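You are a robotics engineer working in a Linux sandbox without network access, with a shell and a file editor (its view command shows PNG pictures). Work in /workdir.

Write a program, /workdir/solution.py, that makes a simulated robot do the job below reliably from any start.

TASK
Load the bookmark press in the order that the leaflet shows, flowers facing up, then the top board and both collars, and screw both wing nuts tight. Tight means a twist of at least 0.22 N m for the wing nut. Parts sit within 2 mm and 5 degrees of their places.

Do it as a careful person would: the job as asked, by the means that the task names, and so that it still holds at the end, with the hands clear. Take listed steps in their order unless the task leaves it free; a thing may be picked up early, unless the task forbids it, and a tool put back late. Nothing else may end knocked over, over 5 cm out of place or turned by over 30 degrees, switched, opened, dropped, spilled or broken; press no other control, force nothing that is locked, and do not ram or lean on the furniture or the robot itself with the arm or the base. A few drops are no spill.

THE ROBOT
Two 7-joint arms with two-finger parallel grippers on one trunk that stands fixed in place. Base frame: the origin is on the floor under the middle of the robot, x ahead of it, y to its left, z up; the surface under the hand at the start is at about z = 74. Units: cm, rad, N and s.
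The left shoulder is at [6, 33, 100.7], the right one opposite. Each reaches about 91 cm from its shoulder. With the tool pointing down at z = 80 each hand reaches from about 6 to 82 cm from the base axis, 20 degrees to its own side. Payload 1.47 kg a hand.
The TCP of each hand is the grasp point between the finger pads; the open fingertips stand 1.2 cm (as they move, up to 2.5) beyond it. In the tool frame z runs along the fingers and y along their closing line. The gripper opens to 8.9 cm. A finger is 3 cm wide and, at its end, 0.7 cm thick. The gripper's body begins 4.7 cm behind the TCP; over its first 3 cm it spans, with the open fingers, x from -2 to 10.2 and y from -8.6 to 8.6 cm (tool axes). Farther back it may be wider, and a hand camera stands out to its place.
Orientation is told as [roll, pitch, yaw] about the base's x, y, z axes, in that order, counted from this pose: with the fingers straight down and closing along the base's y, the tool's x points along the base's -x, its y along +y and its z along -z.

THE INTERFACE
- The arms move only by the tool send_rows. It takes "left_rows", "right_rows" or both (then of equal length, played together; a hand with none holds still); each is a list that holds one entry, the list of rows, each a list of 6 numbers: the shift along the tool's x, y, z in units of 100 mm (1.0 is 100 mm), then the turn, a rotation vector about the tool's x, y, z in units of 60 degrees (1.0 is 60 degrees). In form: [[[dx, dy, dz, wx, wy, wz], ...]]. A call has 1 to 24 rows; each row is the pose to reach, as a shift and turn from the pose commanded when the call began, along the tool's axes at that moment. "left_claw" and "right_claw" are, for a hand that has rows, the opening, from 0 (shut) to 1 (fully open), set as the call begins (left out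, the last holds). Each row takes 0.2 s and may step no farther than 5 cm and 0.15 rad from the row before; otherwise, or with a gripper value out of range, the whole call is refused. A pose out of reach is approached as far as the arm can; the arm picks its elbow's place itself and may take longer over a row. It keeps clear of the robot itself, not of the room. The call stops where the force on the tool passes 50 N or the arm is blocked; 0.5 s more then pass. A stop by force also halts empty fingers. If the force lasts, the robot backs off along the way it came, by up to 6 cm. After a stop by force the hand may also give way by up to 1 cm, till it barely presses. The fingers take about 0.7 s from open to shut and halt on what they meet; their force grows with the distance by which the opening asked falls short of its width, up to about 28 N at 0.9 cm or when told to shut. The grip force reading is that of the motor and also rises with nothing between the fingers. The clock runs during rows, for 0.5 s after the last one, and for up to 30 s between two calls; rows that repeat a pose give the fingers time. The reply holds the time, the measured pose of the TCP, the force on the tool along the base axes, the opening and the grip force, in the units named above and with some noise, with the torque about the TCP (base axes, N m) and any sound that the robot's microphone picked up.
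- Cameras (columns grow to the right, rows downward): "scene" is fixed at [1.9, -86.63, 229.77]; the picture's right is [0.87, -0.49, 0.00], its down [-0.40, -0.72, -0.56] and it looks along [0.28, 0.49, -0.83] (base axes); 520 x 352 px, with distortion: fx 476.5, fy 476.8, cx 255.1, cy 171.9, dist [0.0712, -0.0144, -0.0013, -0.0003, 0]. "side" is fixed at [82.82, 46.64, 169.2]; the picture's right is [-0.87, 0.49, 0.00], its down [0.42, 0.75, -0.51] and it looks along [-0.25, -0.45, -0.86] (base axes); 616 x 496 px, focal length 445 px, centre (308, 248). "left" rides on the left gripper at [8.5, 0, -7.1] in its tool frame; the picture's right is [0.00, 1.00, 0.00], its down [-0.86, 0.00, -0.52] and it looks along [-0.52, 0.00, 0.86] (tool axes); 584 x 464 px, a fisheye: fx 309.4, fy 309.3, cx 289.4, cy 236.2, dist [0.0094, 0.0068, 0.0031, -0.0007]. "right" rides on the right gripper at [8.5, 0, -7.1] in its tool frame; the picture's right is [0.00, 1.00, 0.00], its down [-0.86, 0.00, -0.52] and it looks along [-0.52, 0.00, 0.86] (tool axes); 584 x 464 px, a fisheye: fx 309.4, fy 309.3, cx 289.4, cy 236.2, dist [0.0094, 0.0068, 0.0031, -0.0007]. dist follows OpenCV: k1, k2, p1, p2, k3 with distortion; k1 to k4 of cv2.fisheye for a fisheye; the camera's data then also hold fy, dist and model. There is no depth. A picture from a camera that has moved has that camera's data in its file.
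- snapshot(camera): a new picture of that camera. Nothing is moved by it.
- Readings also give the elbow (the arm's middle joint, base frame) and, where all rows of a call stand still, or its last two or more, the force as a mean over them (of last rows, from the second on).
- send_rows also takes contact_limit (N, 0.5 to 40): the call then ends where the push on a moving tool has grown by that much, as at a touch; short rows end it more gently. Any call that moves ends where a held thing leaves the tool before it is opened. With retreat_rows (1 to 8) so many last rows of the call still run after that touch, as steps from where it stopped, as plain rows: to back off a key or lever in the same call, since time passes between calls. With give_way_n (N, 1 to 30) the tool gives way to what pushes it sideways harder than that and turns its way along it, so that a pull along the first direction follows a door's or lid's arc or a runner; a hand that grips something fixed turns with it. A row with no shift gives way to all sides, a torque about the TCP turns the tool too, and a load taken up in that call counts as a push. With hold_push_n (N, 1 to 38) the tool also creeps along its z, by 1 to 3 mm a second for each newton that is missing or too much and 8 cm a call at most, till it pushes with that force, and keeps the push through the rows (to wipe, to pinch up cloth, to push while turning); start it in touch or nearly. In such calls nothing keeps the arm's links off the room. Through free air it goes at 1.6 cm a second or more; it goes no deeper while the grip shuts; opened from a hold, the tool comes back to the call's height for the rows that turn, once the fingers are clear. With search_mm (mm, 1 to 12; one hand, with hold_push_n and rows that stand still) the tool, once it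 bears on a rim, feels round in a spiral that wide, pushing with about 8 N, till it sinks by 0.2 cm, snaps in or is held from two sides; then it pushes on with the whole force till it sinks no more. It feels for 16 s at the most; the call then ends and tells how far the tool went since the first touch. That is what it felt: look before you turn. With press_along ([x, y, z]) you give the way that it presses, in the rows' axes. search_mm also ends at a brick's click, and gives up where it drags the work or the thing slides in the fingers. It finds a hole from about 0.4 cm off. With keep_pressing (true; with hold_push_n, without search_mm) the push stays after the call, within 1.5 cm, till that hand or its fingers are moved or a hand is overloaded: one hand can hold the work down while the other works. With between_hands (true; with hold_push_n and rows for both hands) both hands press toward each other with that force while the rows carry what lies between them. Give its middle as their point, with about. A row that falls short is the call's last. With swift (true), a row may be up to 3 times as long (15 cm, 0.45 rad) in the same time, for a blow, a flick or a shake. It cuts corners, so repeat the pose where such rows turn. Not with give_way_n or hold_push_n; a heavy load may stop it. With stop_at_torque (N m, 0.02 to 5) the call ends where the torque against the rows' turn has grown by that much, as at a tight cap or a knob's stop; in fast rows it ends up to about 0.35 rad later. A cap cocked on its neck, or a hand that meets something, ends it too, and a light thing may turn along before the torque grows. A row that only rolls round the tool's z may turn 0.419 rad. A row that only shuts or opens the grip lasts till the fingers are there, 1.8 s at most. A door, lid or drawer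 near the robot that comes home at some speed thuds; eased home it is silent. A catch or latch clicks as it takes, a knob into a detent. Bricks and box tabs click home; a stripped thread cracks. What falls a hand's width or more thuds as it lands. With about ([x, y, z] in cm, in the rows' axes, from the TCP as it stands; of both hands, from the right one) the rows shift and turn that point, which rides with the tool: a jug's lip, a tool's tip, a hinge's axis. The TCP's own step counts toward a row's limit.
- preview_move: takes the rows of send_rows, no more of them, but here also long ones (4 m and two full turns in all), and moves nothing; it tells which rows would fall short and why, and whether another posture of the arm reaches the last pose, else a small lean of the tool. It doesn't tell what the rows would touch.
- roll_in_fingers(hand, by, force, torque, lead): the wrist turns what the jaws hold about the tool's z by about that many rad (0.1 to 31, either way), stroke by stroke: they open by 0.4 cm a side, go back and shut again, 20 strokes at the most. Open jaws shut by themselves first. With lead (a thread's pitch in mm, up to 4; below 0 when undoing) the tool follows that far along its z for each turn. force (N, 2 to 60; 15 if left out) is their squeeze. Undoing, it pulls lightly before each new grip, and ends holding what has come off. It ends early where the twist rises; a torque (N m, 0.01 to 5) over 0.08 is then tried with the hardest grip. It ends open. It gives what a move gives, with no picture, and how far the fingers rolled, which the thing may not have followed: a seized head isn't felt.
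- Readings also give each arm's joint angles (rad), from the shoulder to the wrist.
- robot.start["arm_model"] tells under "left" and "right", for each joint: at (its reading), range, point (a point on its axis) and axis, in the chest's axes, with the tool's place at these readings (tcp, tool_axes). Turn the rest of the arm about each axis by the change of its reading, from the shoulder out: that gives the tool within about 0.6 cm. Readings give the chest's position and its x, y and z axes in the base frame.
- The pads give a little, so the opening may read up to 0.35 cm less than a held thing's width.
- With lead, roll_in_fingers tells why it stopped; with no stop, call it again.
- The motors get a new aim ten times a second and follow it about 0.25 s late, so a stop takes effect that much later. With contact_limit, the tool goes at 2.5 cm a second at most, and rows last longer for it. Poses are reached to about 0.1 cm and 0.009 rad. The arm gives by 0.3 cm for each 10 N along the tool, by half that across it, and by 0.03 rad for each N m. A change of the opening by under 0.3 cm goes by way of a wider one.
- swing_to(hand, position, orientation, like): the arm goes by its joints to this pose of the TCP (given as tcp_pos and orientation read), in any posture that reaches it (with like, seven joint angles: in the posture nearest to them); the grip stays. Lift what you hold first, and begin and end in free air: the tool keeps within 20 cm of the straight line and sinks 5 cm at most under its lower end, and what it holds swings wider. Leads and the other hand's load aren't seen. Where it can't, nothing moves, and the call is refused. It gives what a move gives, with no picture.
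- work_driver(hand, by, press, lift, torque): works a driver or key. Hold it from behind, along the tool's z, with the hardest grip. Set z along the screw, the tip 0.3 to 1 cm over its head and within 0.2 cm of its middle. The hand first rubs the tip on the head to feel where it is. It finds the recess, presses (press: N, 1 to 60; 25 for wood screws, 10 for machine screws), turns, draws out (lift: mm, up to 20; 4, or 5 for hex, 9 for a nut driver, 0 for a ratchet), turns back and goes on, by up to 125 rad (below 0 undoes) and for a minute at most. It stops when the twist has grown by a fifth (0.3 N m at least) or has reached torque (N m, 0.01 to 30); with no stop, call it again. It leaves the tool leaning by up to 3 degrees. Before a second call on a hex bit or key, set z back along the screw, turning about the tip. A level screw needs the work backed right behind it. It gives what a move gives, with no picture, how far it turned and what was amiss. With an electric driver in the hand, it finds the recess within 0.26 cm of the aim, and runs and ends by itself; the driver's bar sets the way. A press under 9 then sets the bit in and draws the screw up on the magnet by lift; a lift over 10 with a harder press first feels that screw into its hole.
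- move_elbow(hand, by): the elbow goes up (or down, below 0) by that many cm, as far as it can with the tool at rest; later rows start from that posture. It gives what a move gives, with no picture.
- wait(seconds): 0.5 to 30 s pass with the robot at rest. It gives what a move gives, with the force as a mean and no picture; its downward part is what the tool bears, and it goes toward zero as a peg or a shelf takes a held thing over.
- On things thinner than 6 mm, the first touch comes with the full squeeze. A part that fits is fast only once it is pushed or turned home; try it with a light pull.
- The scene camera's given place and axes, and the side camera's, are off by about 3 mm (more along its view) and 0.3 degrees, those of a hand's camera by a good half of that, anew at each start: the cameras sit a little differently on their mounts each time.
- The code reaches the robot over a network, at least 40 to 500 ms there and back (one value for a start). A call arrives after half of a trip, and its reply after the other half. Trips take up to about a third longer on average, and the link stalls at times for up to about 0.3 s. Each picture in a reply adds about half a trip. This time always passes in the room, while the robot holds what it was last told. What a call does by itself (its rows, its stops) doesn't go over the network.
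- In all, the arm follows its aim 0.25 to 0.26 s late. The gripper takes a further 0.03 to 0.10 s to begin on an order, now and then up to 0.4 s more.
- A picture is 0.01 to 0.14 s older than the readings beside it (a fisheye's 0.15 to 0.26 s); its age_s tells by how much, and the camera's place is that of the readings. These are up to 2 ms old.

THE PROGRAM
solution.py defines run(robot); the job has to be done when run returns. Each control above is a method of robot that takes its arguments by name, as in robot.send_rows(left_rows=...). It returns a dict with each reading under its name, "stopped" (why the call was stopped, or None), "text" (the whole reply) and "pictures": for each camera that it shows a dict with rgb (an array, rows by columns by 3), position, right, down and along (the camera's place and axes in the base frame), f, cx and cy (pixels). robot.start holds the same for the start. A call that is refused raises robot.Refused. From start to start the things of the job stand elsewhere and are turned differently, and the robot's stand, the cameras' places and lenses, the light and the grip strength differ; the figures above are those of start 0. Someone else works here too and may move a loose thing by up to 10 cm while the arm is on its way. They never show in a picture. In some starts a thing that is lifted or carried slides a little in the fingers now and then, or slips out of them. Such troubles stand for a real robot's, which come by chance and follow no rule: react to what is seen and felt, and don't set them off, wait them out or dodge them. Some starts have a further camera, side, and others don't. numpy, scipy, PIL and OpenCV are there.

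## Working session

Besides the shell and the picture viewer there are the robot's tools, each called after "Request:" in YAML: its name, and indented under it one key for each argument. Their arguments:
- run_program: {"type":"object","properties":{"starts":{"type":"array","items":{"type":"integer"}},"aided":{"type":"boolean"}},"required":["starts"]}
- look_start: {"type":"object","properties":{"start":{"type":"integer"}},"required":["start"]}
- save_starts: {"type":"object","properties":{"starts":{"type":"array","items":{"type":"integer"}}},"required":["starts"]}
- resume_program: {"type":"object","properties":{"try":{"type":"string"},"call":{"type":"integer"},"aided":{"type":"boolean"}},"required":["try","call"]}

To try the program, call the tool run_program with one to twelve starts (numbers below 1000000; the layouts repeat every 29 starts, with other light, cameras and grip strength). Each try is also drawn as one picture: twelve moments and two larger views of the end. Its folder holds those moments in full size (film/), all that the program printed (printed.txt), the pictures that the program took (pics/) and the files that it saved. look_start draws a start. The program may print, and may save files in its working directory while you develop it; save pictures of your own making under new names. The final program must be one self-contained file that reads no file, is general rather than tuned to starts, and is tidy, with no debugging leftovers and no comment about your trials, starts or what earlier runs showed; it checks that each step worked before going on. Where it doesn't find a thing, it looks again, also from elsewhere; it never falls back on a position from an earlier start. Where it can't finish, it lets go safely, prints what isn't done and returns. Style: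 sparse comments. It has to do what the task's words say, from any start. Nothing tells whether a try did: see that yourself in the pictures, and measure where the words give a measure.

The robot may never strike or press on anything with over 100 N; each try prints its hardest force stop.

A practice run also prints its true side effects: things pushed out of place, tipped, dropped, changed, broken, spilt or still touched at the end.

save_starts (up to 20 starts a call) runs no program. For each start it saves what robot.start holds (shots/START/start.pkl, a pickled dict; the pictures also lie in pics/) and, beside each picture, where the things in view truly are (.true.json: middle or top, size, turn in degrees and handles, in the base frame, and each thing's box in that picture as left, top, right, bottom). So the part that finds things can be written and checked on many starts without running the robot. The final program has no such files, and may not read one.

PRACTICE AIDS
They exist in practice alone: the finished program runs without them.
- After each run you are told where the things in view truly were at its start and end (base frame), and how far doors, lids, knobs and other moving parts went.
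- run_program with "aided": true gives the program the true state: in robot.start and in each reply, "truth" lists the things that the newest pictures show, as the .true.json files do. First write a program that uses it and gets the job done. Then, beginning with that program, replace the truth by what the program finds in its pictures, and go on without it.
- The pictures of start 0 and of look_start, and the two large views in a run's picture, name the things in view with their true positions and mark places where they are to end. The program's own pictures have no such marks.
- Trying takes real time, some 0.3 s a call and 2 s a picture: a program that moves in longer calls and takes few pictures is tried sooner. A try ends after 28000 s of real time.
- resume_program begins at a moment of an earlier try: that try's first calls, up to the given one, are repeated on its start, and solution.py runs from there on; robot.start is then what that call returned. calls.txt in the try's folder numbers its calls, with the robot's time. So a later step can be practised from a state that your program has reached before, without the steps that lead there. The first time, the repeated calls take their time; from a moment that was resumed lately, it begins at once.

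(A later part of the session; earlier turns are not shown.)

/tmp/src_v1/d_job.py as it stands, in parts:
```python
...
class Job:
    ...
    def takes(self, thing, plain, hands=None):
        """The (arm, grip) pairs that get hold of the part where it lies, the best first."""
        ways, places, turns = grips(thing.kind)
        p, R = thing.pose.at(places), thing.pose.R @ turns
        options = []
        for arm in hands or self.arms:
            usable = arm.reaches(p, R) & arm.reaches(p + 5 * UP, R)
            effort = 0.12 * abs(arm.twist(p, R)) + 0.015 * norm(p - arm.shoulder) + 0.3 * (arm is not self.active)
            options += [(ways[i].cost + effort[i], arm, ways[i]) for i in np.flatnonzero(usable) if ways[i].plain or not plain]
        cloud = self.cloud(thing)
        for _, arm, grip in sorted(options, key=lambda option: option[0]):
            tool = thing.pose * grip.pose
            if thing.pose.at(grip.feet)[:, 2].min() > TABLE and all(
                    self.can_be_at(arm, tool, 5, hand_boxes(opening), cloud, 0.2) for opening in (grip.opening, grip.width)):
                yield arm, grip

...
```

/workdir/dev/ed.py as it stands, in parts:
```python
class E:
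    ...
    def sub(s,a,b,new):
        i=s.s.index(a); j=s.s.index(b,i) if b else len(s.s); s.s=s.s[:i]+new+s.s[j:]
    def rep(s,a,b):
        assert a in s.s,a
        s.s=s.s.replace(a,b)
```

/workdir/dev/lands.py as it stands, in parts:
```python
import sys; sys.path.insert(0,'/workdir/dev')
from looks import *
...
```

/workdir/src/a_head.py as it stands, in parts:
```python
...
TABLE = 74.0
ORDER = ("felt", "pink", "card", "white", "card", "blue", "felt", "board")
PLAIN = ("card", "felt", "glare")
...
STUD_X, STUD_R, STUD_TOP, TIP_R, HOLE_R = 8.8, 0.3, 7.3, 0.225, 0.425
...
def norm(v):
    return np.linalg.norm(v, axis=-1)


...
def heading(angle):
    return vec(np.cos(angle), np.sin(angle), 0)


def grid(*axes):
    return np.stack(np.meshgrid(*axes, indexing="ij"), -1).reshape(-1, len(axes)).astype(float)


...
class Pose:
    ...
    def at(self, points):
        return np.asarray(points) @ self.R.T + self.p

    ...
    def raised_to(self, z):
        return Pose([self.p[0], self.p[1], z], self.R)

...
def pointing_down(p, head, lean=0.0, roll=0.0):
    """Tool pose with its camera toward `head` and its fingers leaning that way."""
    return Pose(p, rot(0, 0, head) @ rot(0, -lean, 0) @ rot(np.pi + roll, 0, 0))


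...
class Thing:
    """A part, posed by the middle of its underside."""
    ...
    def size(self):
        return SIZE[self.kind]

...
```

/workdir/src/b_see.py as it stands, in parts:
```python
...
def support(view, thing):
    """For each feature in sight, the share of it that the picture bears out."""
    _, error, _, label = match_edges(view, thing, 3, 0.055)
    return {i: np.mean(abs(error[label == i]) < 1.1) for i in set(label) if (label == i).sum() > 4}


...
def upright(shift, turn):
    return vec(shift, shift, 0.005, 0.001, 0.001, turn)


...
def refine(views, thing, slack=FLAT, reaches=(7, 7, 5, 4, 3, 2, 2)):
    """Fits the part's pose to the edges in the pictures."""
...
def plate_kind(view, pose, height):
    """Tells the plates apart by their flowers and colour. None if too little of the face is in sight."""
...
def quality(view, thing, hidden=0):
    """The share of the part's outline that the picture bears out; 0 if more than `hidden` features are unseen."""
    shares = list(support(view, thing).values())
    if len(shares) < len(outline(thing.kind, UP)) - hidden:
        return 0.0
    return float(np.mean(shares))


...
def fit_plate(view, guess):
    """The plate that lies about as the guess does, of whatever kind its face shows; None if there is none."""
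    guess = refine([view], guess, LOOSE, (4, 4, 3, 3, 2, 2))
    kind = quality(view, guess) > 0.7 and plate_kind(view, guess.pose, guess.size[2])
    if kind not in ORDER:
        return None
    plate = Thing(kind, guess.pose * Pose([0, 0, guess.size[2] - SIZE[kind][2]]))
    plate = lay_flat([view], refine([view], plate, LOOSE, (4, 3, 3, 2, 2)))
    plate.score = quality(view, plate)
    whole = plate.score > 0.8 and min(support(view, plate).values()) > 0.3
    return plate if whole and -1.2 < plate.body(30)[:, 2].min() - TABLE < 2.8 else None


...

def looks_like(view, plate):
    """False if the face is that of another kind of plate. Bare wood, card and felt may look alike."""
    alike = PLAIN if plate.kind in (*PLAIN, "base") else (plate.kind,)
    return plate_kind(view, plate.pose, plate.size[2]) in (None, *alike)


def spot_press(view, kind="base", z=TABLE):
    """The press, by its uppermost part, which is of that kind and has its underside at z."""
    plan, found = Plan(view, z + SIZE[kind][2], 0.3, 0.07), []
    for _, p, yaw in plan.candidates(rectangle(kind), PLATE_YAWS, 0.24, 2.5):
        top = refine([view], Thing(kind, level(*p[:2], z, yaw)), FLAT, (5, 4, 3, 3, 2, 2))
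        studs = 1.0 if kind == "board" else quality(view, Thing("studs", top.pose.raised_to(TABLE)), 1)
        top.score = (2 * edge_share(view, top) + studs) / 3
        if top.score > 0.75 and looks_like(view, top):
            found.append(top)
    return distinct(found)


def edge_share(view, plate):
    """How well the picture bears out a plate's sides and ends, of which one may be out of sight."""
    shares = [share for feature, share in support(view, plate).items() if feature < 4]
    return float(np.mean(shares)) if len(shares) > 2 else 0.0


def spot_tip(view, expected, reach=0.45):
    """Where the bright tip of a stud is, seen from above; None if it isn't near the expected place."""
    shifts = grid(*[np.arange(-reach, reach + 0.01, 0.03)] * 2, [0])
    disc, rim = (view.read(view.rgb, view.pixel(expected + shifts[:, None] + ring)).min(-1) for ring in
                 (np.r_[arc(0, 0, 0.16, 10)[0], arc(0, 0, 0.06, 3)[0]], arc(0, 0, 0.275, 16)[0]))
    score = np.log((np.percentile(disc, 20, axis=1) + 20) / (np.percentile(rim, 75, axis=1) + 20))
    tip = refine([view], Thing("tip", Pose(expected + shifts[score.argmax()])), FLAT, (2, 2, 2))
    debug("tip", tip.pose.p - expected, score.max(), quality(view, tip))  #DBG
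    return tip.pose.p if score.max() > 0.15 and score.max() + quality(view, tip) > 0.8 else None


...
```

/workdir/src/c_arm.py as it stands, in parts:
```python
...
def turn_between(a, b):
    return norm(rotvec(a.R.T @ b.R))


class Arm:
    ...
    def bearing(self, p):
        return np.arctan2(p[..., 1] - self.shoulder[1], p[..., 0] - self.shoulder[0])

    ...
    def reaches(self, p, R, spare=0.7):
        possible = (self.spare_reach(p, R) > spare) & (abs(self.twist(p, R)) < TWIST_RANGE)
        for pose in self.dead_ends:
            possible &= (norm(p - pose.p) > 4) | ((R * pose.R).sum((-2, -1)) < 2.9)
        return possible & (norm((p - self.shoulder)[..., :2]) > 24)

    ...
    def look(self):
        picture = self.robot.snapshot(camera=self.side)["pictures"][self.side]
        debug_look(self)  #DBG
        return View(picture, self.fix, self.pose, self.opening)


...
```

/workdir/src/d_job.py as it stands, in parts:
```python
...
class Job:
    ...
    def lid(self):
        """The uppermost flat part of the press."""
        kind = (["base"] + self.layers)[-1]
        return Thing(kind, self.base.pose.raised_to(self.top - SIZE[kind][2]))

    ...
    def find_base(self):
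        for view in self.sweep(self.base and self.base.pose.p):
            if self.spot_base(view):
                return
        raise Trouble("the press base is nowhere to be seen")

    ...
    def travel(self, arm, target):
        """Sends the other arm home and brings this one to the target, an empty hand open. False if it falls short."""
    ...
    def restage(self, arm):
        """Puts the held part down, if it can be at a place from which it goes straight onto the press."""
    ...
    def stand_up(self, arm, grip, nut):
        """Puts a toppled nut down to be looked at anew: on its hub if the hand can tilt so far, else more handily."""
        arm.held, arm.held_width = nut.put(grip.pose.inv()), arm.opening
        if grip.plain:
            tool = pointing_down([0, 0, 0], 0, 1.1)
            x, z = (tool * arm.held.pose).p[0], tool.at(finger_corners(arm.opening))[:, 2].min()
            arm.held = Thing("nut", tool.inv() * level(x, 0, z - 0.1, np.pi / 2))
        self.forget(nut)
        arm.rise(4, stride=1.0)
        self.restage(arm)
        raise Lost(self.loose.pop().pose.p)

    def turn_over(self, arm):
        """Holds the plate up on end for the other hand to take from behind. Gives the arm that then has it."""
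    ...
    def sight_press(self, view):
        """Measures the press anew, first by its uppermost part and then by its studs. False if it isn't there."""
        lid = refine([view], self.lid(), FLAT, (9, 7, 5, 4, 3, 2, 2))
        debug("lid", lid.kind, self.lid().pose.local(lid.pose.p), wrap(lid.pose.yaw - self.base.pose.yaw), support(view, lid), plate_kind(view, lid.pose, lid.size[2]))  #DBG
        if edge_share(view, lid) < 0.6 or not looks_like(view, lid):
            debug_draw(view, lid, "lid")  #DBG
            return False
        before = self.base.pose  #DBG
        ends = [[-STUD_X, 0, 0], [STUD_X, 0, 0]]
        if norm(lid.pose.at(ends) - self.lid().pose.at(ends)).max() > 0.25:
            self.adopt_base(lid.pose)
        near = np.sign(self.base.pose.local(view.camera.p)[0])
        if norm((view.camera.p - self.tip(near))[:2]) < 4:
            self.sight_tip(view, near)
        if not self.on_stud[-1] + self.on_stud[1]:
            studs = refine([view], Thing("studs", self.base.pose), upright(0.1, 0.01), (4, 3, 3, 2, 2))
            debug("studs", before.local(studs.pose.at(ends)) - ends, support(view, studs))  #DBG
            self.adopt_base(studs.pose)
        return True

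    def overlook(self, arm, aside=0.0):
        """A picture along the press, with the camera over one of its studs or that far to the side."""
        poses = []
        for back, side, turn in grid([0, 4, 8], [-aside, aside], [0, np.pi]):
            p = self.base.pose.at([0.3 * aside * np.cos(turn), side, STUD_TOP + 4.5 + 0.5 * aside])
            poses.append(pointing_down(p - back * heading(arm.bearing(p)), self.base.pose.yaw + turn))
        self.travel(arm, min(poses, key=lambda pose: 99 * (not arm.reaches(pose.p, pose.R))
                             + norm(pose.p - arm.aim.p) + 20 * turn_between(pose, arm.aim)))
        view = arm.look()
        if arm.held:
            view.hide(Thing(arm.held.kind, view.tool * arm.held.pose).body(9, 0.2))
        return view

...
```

View /workdir/runs/024_start412/d274_lid.jpg

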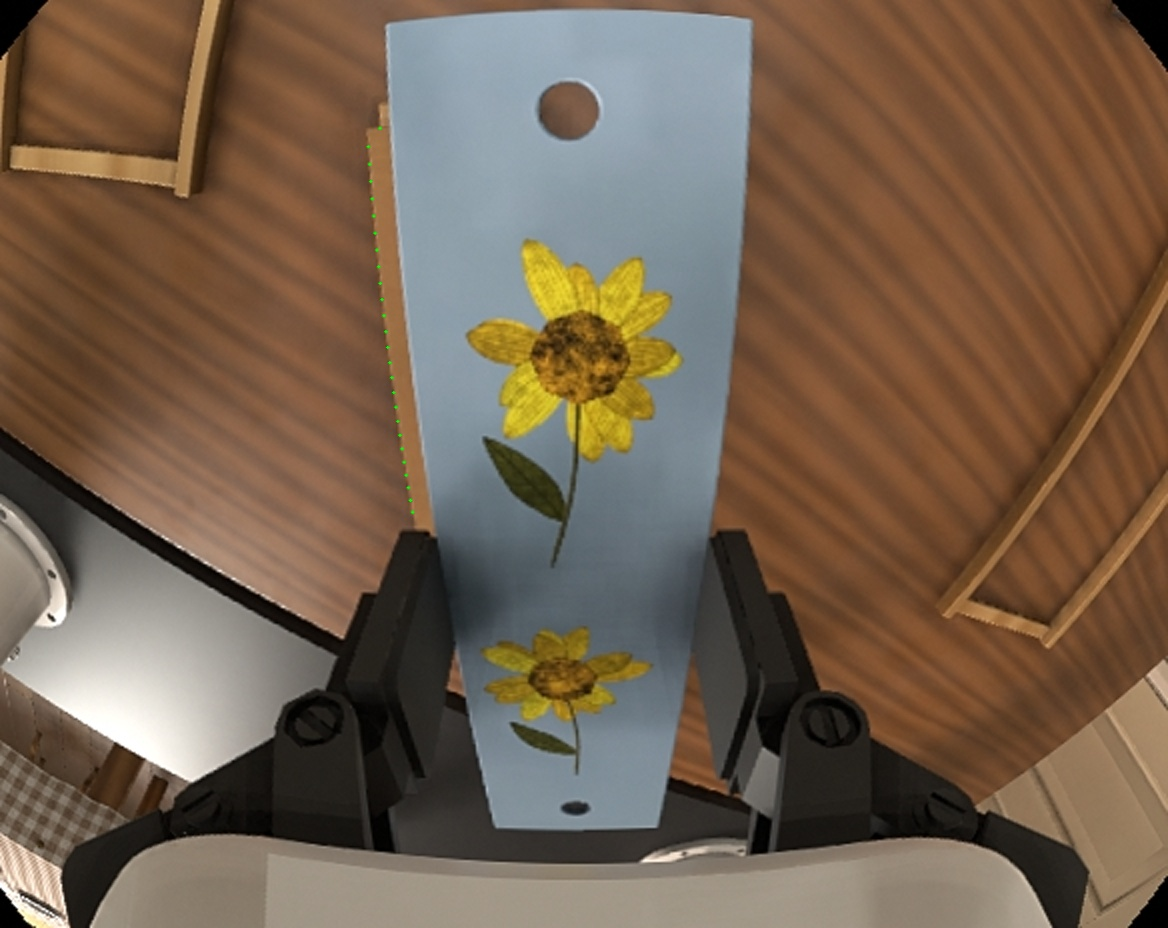

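```bash
cd /workdir; python - <<'EOF'
import sys; sys.path.insert(0,'/workdir/dev')
from ed import E
with E('src/b_see.py') as e:
    e.sub('def looks_like(','def spot_press(','''def looks_like(view, plate):
    """False if the face is that of another kind of plate. Bare wood, card and felt may look alike."""
    alike = {"base": PLAIN, "card": PLAIN, "felt": PLAIN, "board": ("card", "glare")}.get(plate.kind, ())
    return plate_kind(view, plate.pose, plate.size[2]) in (None, plate.kind, *alike)


''')
    e.rep('''def spot_tip(''','''def fit_studs(view, base):
    return refine([view], Thing("studs", base.raised_to(TABLE)), upright(0.1, 0.01), (4, 3, 3, 2, 2))


def threaded_share(view, plate):
    """How well the picture bears out a plate's edges, its holes, and the studs that stand in them."""
    holes = [share for feature, share in support(view, plate).items() if feature > 3]
    studs = list(support(view, fit_studs(view, plate.pose)).values())
    return (edge_share(view, plate) + np.mean(holes or 0) + np.mean(studs or 0)) / 3


def spot_tip(''')
    e.rep('''    kind = quality(view, guess) > 0.7 and plate_kind(view, guess.pose, guess.size[2])
    if kind not in ORDER:
        return None
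''','''    face = quality(view, guess) > 0.7 and plate_kind(view, guess.pose, guess.size[2])
    if not face:
        return None
    kind, trust = ("card", 0.1) if face == "glare" else (face, 1.0)
''')
    e.rep('''    plate.score = quality(view, plate)
    whole = plate.score > 0.8 and min''','''    plate.score = trust * quality(view, plate)
    whole = plate.score > 0.8 * trust and min''')
with E('src/d_job.py') as e:
    e.rep('''        if edge_share(view, lid) < 0.6 or not looks_like(view, lid):
''','''        bare = not any(self.on_stud.values())
        if (threaded_share if bare else edge_share)(view, lid) < 0.58 or not looks_like(view, lid):
''')
    e.rep('''plate_kind(view, lid.pose, lid.size[2]))  #DBG''','''plate_kind(view, lid.pose, lid.size[2]), "share", threaded_share(view, lid))  #DBG''')
    e.rep('''        if not self.on_stud[-1] + self.on_stud[1]:
            studs = refine([view], Thing("studs", self.base.pose), upright(0.1, 0.01), (4, 3, 3, 2, 2))
''','''        if bare:
            studs = fit_studs(view, self.base.pose)
''')
    e.sub('''        poses = []
        for back, side, turn in grid([0, 4, 8]''','''        view = arm.look()
        if arm.held:''','''        options = []
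        for back, side, turn in grid([0, 4, 8], [-aside, aside], [0, np.pi]):
            p = self.base.pose.at([0.3 * aside * np.cos(turn), side, STUD_TOP + 4.5 + 0.5 * aside])
            pose = pointing_down(p - back * heading(arm.bearing(p)), self.base.pose.yaw + turn)
            effort = 3 * back + norm(pose.p - arm.aim.p) + 20 * turn_between(pose, arm.aim)
            options.append((effort + 200 * (not arm.reaches(pose.p, pose.R)), pose))
        self.travel(arm, min(options, key=lambda option: option[0])[1])
''')
    e.rep('''                self.restage(arm)
            self.find_base()
''','''                self.restage(arm)
            self.find_base()
            self.sight_press(self.overlook(self.active))
''')
EOF
for s in 430 433 435 436 438 440; do echo "== $s"; grep -a "TRUTH\|INJECT\|fallen\|tip over\|shove\|drag\|fetch\|GOT\|handover" runs/025_start$s/log.txt | grep -a -B6 -A6 "tip over" | grep -av "77\.[0-9 ]*\] 0.0" | cut -c1-140; done
```

```text
== 430
== 433
[115] TRUTH [('ter', [38.2, -26.8, 75.3], -106)]
[121] TRUTH [('ter', [38.2, -26.9, 77.8], -106)]
[123] TRUTH [('ter', [43.2, 0.9, 90.1], -97)]
[124] INJECT blue [63.723 -0.142 81.9  ] local [-1.042 -3.259  7.9  ] BASE [60.609  1.275 74.   ] 1.453
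[127] TRUTH [('ter', [63.9, -0.1, 76.3], -97)]
[131] fallen [63.782 -0.14  76.219] 0.998 0.940 ['blue', 'blue', 'blue']
[131] tip over blue [63.782 -0.14  76.219] 0.998 0.400 0.000 0.000 0.000 left
[140] TRUTH [('ter', [65.2, -0.3, 75.6], -97)]
[144] fallen [65.152 -0.287 75.435] 0.616 0.986 ['blue', 'blue', 'blue']
[144] fallen [60.98   1.37  78.027] 0.009 0.709 ['card', 'card', 'card']
[144] shove blue [65.152 -0.287 75.435] 0.616 10.000 -1.000 0.000 0.000 -1.570 right [66.333  9.643 74.   ]
[157] TRUTH [('ter', [67.1, 9.0, 74.1], -97)]
[161] fallen [67.093  9.003 74.008] 0.000 1.000 ['blue', 'blue', 'blue']
== 435
[122] TRUTH [('ter', [43.0, -31.7, 77.8], -81)]
[124] TRUTH [('ter', [46.0, -13.1, 90.0], 19)]
[125] INJECT blue [44.9   -3.041 81.9  ] local [-2.108 -3.221  7.9  ] BASE [45.862  0.687 74.   ] 0.327
[128] TRUTH [('ter', [44.9, -3.1, 76.4], 19)]
[132] fallen [45.858  0.855 76.869] 0.218 0.672 ['card', 'card', 'glare']
[138] fallen [44.779 -2.919 76.376] 1.094 0.956 ['blue', 'blue', 'blue']
[138] tip over blue [44.779 -2.919 76.376] 1.094 0.900 0.000 0.000 0.000 left
[147] TRUTH [('ter', [46.2, -7.1, 74.1], 19)]
[151] fallen [46.197 -7.041 74.001] 0.000 1.000 ['felt', 'felt', 'felt']
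[151] drag blue [46.197 -7.041 74.001] 0.000 0.000 3.000 3.927 0.000 0 0.000 left [44.076 -9.162 74.   ] 0.331
[165] TRUTH [('ter', [45.5, -8.1, 74.1], 19)]
[169] fallen [45.459 -8.035 74.003] 0.000 1.000 ['felt', 'felt', 'felt']
--
[221] TRUTH [('pad', [66.6, 26.8, 77.9], -99), ('pad', [46.0, 0.7, 75.8], 19)]
[224] TRUTH [('pad', [45.5, 13.1, 90.0], -161), ('pad', [46.0, 0.7, 75.8], 19)]
[225] INJECT felt [46.21 -3.23 81.9 ] local [-0.933 -3.806  7.9  ] BASE [45.886  0.675 74.   ] 0.323
[229] TRUTH [('pad', [46.2, -3.3, 76.3], -161), ('pad', [46.0, 0.7, 75.8], 19)]
[233] fallen [45.955  0.738 77.112] 0.118 0.714 ['blue', 'blue', 'blue']
[239] fallen [46.059 -3.006 76.141] 0.980 0.968 ['felt', 'felt', 'felt']
[239] tip over felt [46.059 -3.006 76.141] 0.980 0.400 0.000 0.000 0.000 left
[247] TRUTH [('pad', [46.2, -3.4, 76.3], -161), ('pad', [46.0, 0.7, 75.8], 19)]
[251] fallen [46.035 -3.026 76.135] 0.970 0.978 ['felt', 'felt', 'felt']
[251] tip over felt [46.035 -3.026 76.135] 0.970 0.400 0.000 0.000 0.000 left
[263] fallen [46.115 -3.087 76.125] 0.947 0.972 ['felt', 'felt', 'felt']
[263] tip over felt [46.115 -3.087 76.125] 0.947 0.400 0.350 0.000 0.000 left
[272] TRUTH [('pad', [47.7, -7.7, 74.2], -161), ('pad', [46.0, 0.7, 75.8], 19)]
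[276] fallen [47.633 -7.601 73.99 ] 0.000 0.984 ['felt', 'felt', 'felt']
[276] fetch felt [47.633 -7.601 73.99 ] right True cost 0.760 skew 0.000 [0.    0.    2.265]
[284] TRUTH [('pad', [47.7, -7.7, 76.7], -161), ('pad', [46.0, 0.7, 75.8], 19)]
[284] GOT felt
== 436
[118] TRUTH [('ter', [42.8, -21.9, 75.3], -91)]
[124] TRUTH [('ter', [42.8, -21.8, 77.8], -91)]
[126] TRUTH [('ter', [60.6, -3.5, 89.8], -171)]
[127] INJECT blue [60.014 14.562 81.9  ] local [-1.955  3.156  7.9  ] BASE [62.422 11.737 74.   ] 0.152
[132] TRUTH [('ter', [59.9, 14.9, 76.2], -171)]
[136] fallen [59.901 14.734 76.223] 0.956 0.989 ['blue', 'blue', 'blue']
[136] tip over blue [59.901 14.734 76.223] 0.956 0.400 0.000 0.000 0.000 left
[143] TRUTH [('ter', [59.8, 15.7, 75.9], -171)]
[147] fallen [58.82  36.015 75.405] 0.029 1.000 ['felt', 'felt', 'felt']
[147] fallen [59.789 15.6   75.826] 0.781 0.966 ['blue', 'blue', 'blue']
[147] shove blue [59.789 15.6   75.826] 0.781 10.000 1.000 0.000 0.700 1.570 left [49.912 14.039 74.   ]
[160] TRUTH [('ter', [50.1, 15.4, 74.1], -171)]
--
[214] TRUTH [('pad', [58.8, 35.9, 78.0], -82), ('pad', [62.5, 11.7, 75.8], -171)]
[216] TRUTH [('pad', [58.7, 25.7, 90.2], 9), ('pad', [62.5, 11.7, 75.8], -171)]
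[217] INJECT felt [58.326 15.034 81.9  ] local [-3.59   3.887  7.9  ] BASE [62.455 11.725 74.   ] 0.150
[220] TRUTH [('pad', [58.4, 15.3, 76.2], 9), ('pad', [62.5, 11.7, 75.8], -171)]
[230] fallen [58.35  15.064 76.096] 0.909 0.989 ['felt', 'felt', 'felt']
[230] tip over felt [58.35  15.064 76.096] 0.909 0.400 0.350 -1.570 -6.000 left
[238] TRUTH [('pad', [58.3, 15.3, 76.2], 9), ('pad', [62.5, 11.7, 75.8], -171)]
[242] fallen [58.284 15.031 76.053] 0.871 0.968 ['felt', 'felt', 'felt']
[242] shove felt [58.284 15.031 76.053] 0.871 10.000 -1.000 0.000 1.400 1.570 left [68.171 16.534 74.   ]
[255] TRUTH [('pad', [67.4, 18.1, 74.2], 9), ('pad', [62.5, 11.7, 75.8], -171)]
--
[265] fallen [62.177 13.372 75.733] 1.229 0.776 ['card']
[265] fallen [61.665 12.91  75.249] 1.213 0.751 ['card']
[265] fallen [60.283 12.636 75.416] 1.161 0.704 ['card']
[265] fallen [72.074 16.093 77.206] 1.209 0.684 ['card']
[265] fallen [65.118 13.714 75.134] 1.281 0.668 ['card']
[265] fallen [69.034 15.199 76.415] 1.263 0.666 ['card']
[265] tip over felt [69.034 15.199 76.415] 1.263 1.500 0.350 1.570 -6.000 left
[276] fallen [67.436 17.956 75.134] 0.111 0.765 ['felt', 'felt', 'felt']
[276] fallen [62.715 11.968 79.319] 0.272 0.764 ['blue', 'blue', 'blue']
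[276] fallen [63.859 11.944 78.008] 0.135 0.736 ['blue', 'blue', 'blue']
[276] fallen [63.22  11.559 76.213] 0.253 0.661 ['blue', 'blue', 'blue']
[276] fetch felt [67.436 17.956 75.134] left False cost 3.300 skew 0.200 [6.545 0.009 2.138]
== 438
[193] TRUTH [('pad', [44.5, 26.8, 90.1], 162), ('pad', [37.6, 16.5, 75.8], 162)]
[194] INJECT felt [42.398 18.769 81.9  ] local [-3.908 -3.8    7.9  ] BASE [37.506 16.364 74.   ] 2.827
[197] TRUTH [('pad', [42.5, 19.2, 76.2], 161), ('pad', [37.6, 16.5, 75.8], 162)]
[201] fallen [42.431 19.001 76.027] 0.877 0.962 ['felt', 'felt', 'felt']
[201] shove felt [42.431 19.001 76.027] 0.877 7.000 1.000 0.000 -1.400 -1.570 left [49.057 16.741 74.   ]
[207] tip over felt [42.408 19.059 76.16 ] 0.944 0.400 0.000 0.000 0.000 right
[217] TRUTH [('pad', [42.5, 19.4, 76.1], 162), ('pad', [37.6, 16.5, 75.8], 162)]
[221] fallen [42.438 19.143 75.917] 0.816 0.977 ['felt', 'felt', 'felt']
[221] shove felt [42.438 19.143 75.917] 0.816 7.000 1.000 0.000 -1.400 -1.570 left [49.101 16.996 74.   ]
[227] shove felt [42.468 19.12  75.944] 0.867 7.000 1.000 0.000 -1.400 -1.570 left [49.134 16.985 74.   ]
[239] TRUTH [('pad', [49.2, 18.7, 74.2], 163), ('pad', [37.6, 16.5, 75.8], 162)]
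== 440
```

```bash
cd /workdir; ls; ls dev; wc -l src/*.py; ls runs | tail -15; df -h . | tail -1
```

```text
dev
pics
runs
shots
solution.py
src
start0
view
ba0.py
build.py
cam.py
collect.py
common.py
cover.py
cover2.py
data.py
debug.py
ed.py
final_v7.py
kin.py
lands.py
looks.py
mini.py
mont.py
nutset.py
plan.py
pm.py
src_draft
src_v7
tl.sh
top.py
x_dead.py
x_drop.py
x_flip.py
x_lean.py
x_mix.py
x_mix2.py
x_nut1.py
x_tight.py
x_topple.py
yaw.py
  161 src/a_head.py
  555 src/b_see.py
  283 src/c_arm.py
  928 src/d_job.py
 1927 total
024_start421
024_start422
024_start423
025_start430
025_start431
025_start432
025_start433
025_start434
025_start435
025_start436
025_start437
025_start438
025_start439
025_start440
025_start441
/dev/vda        252G  2.8G   79G   4% /
```

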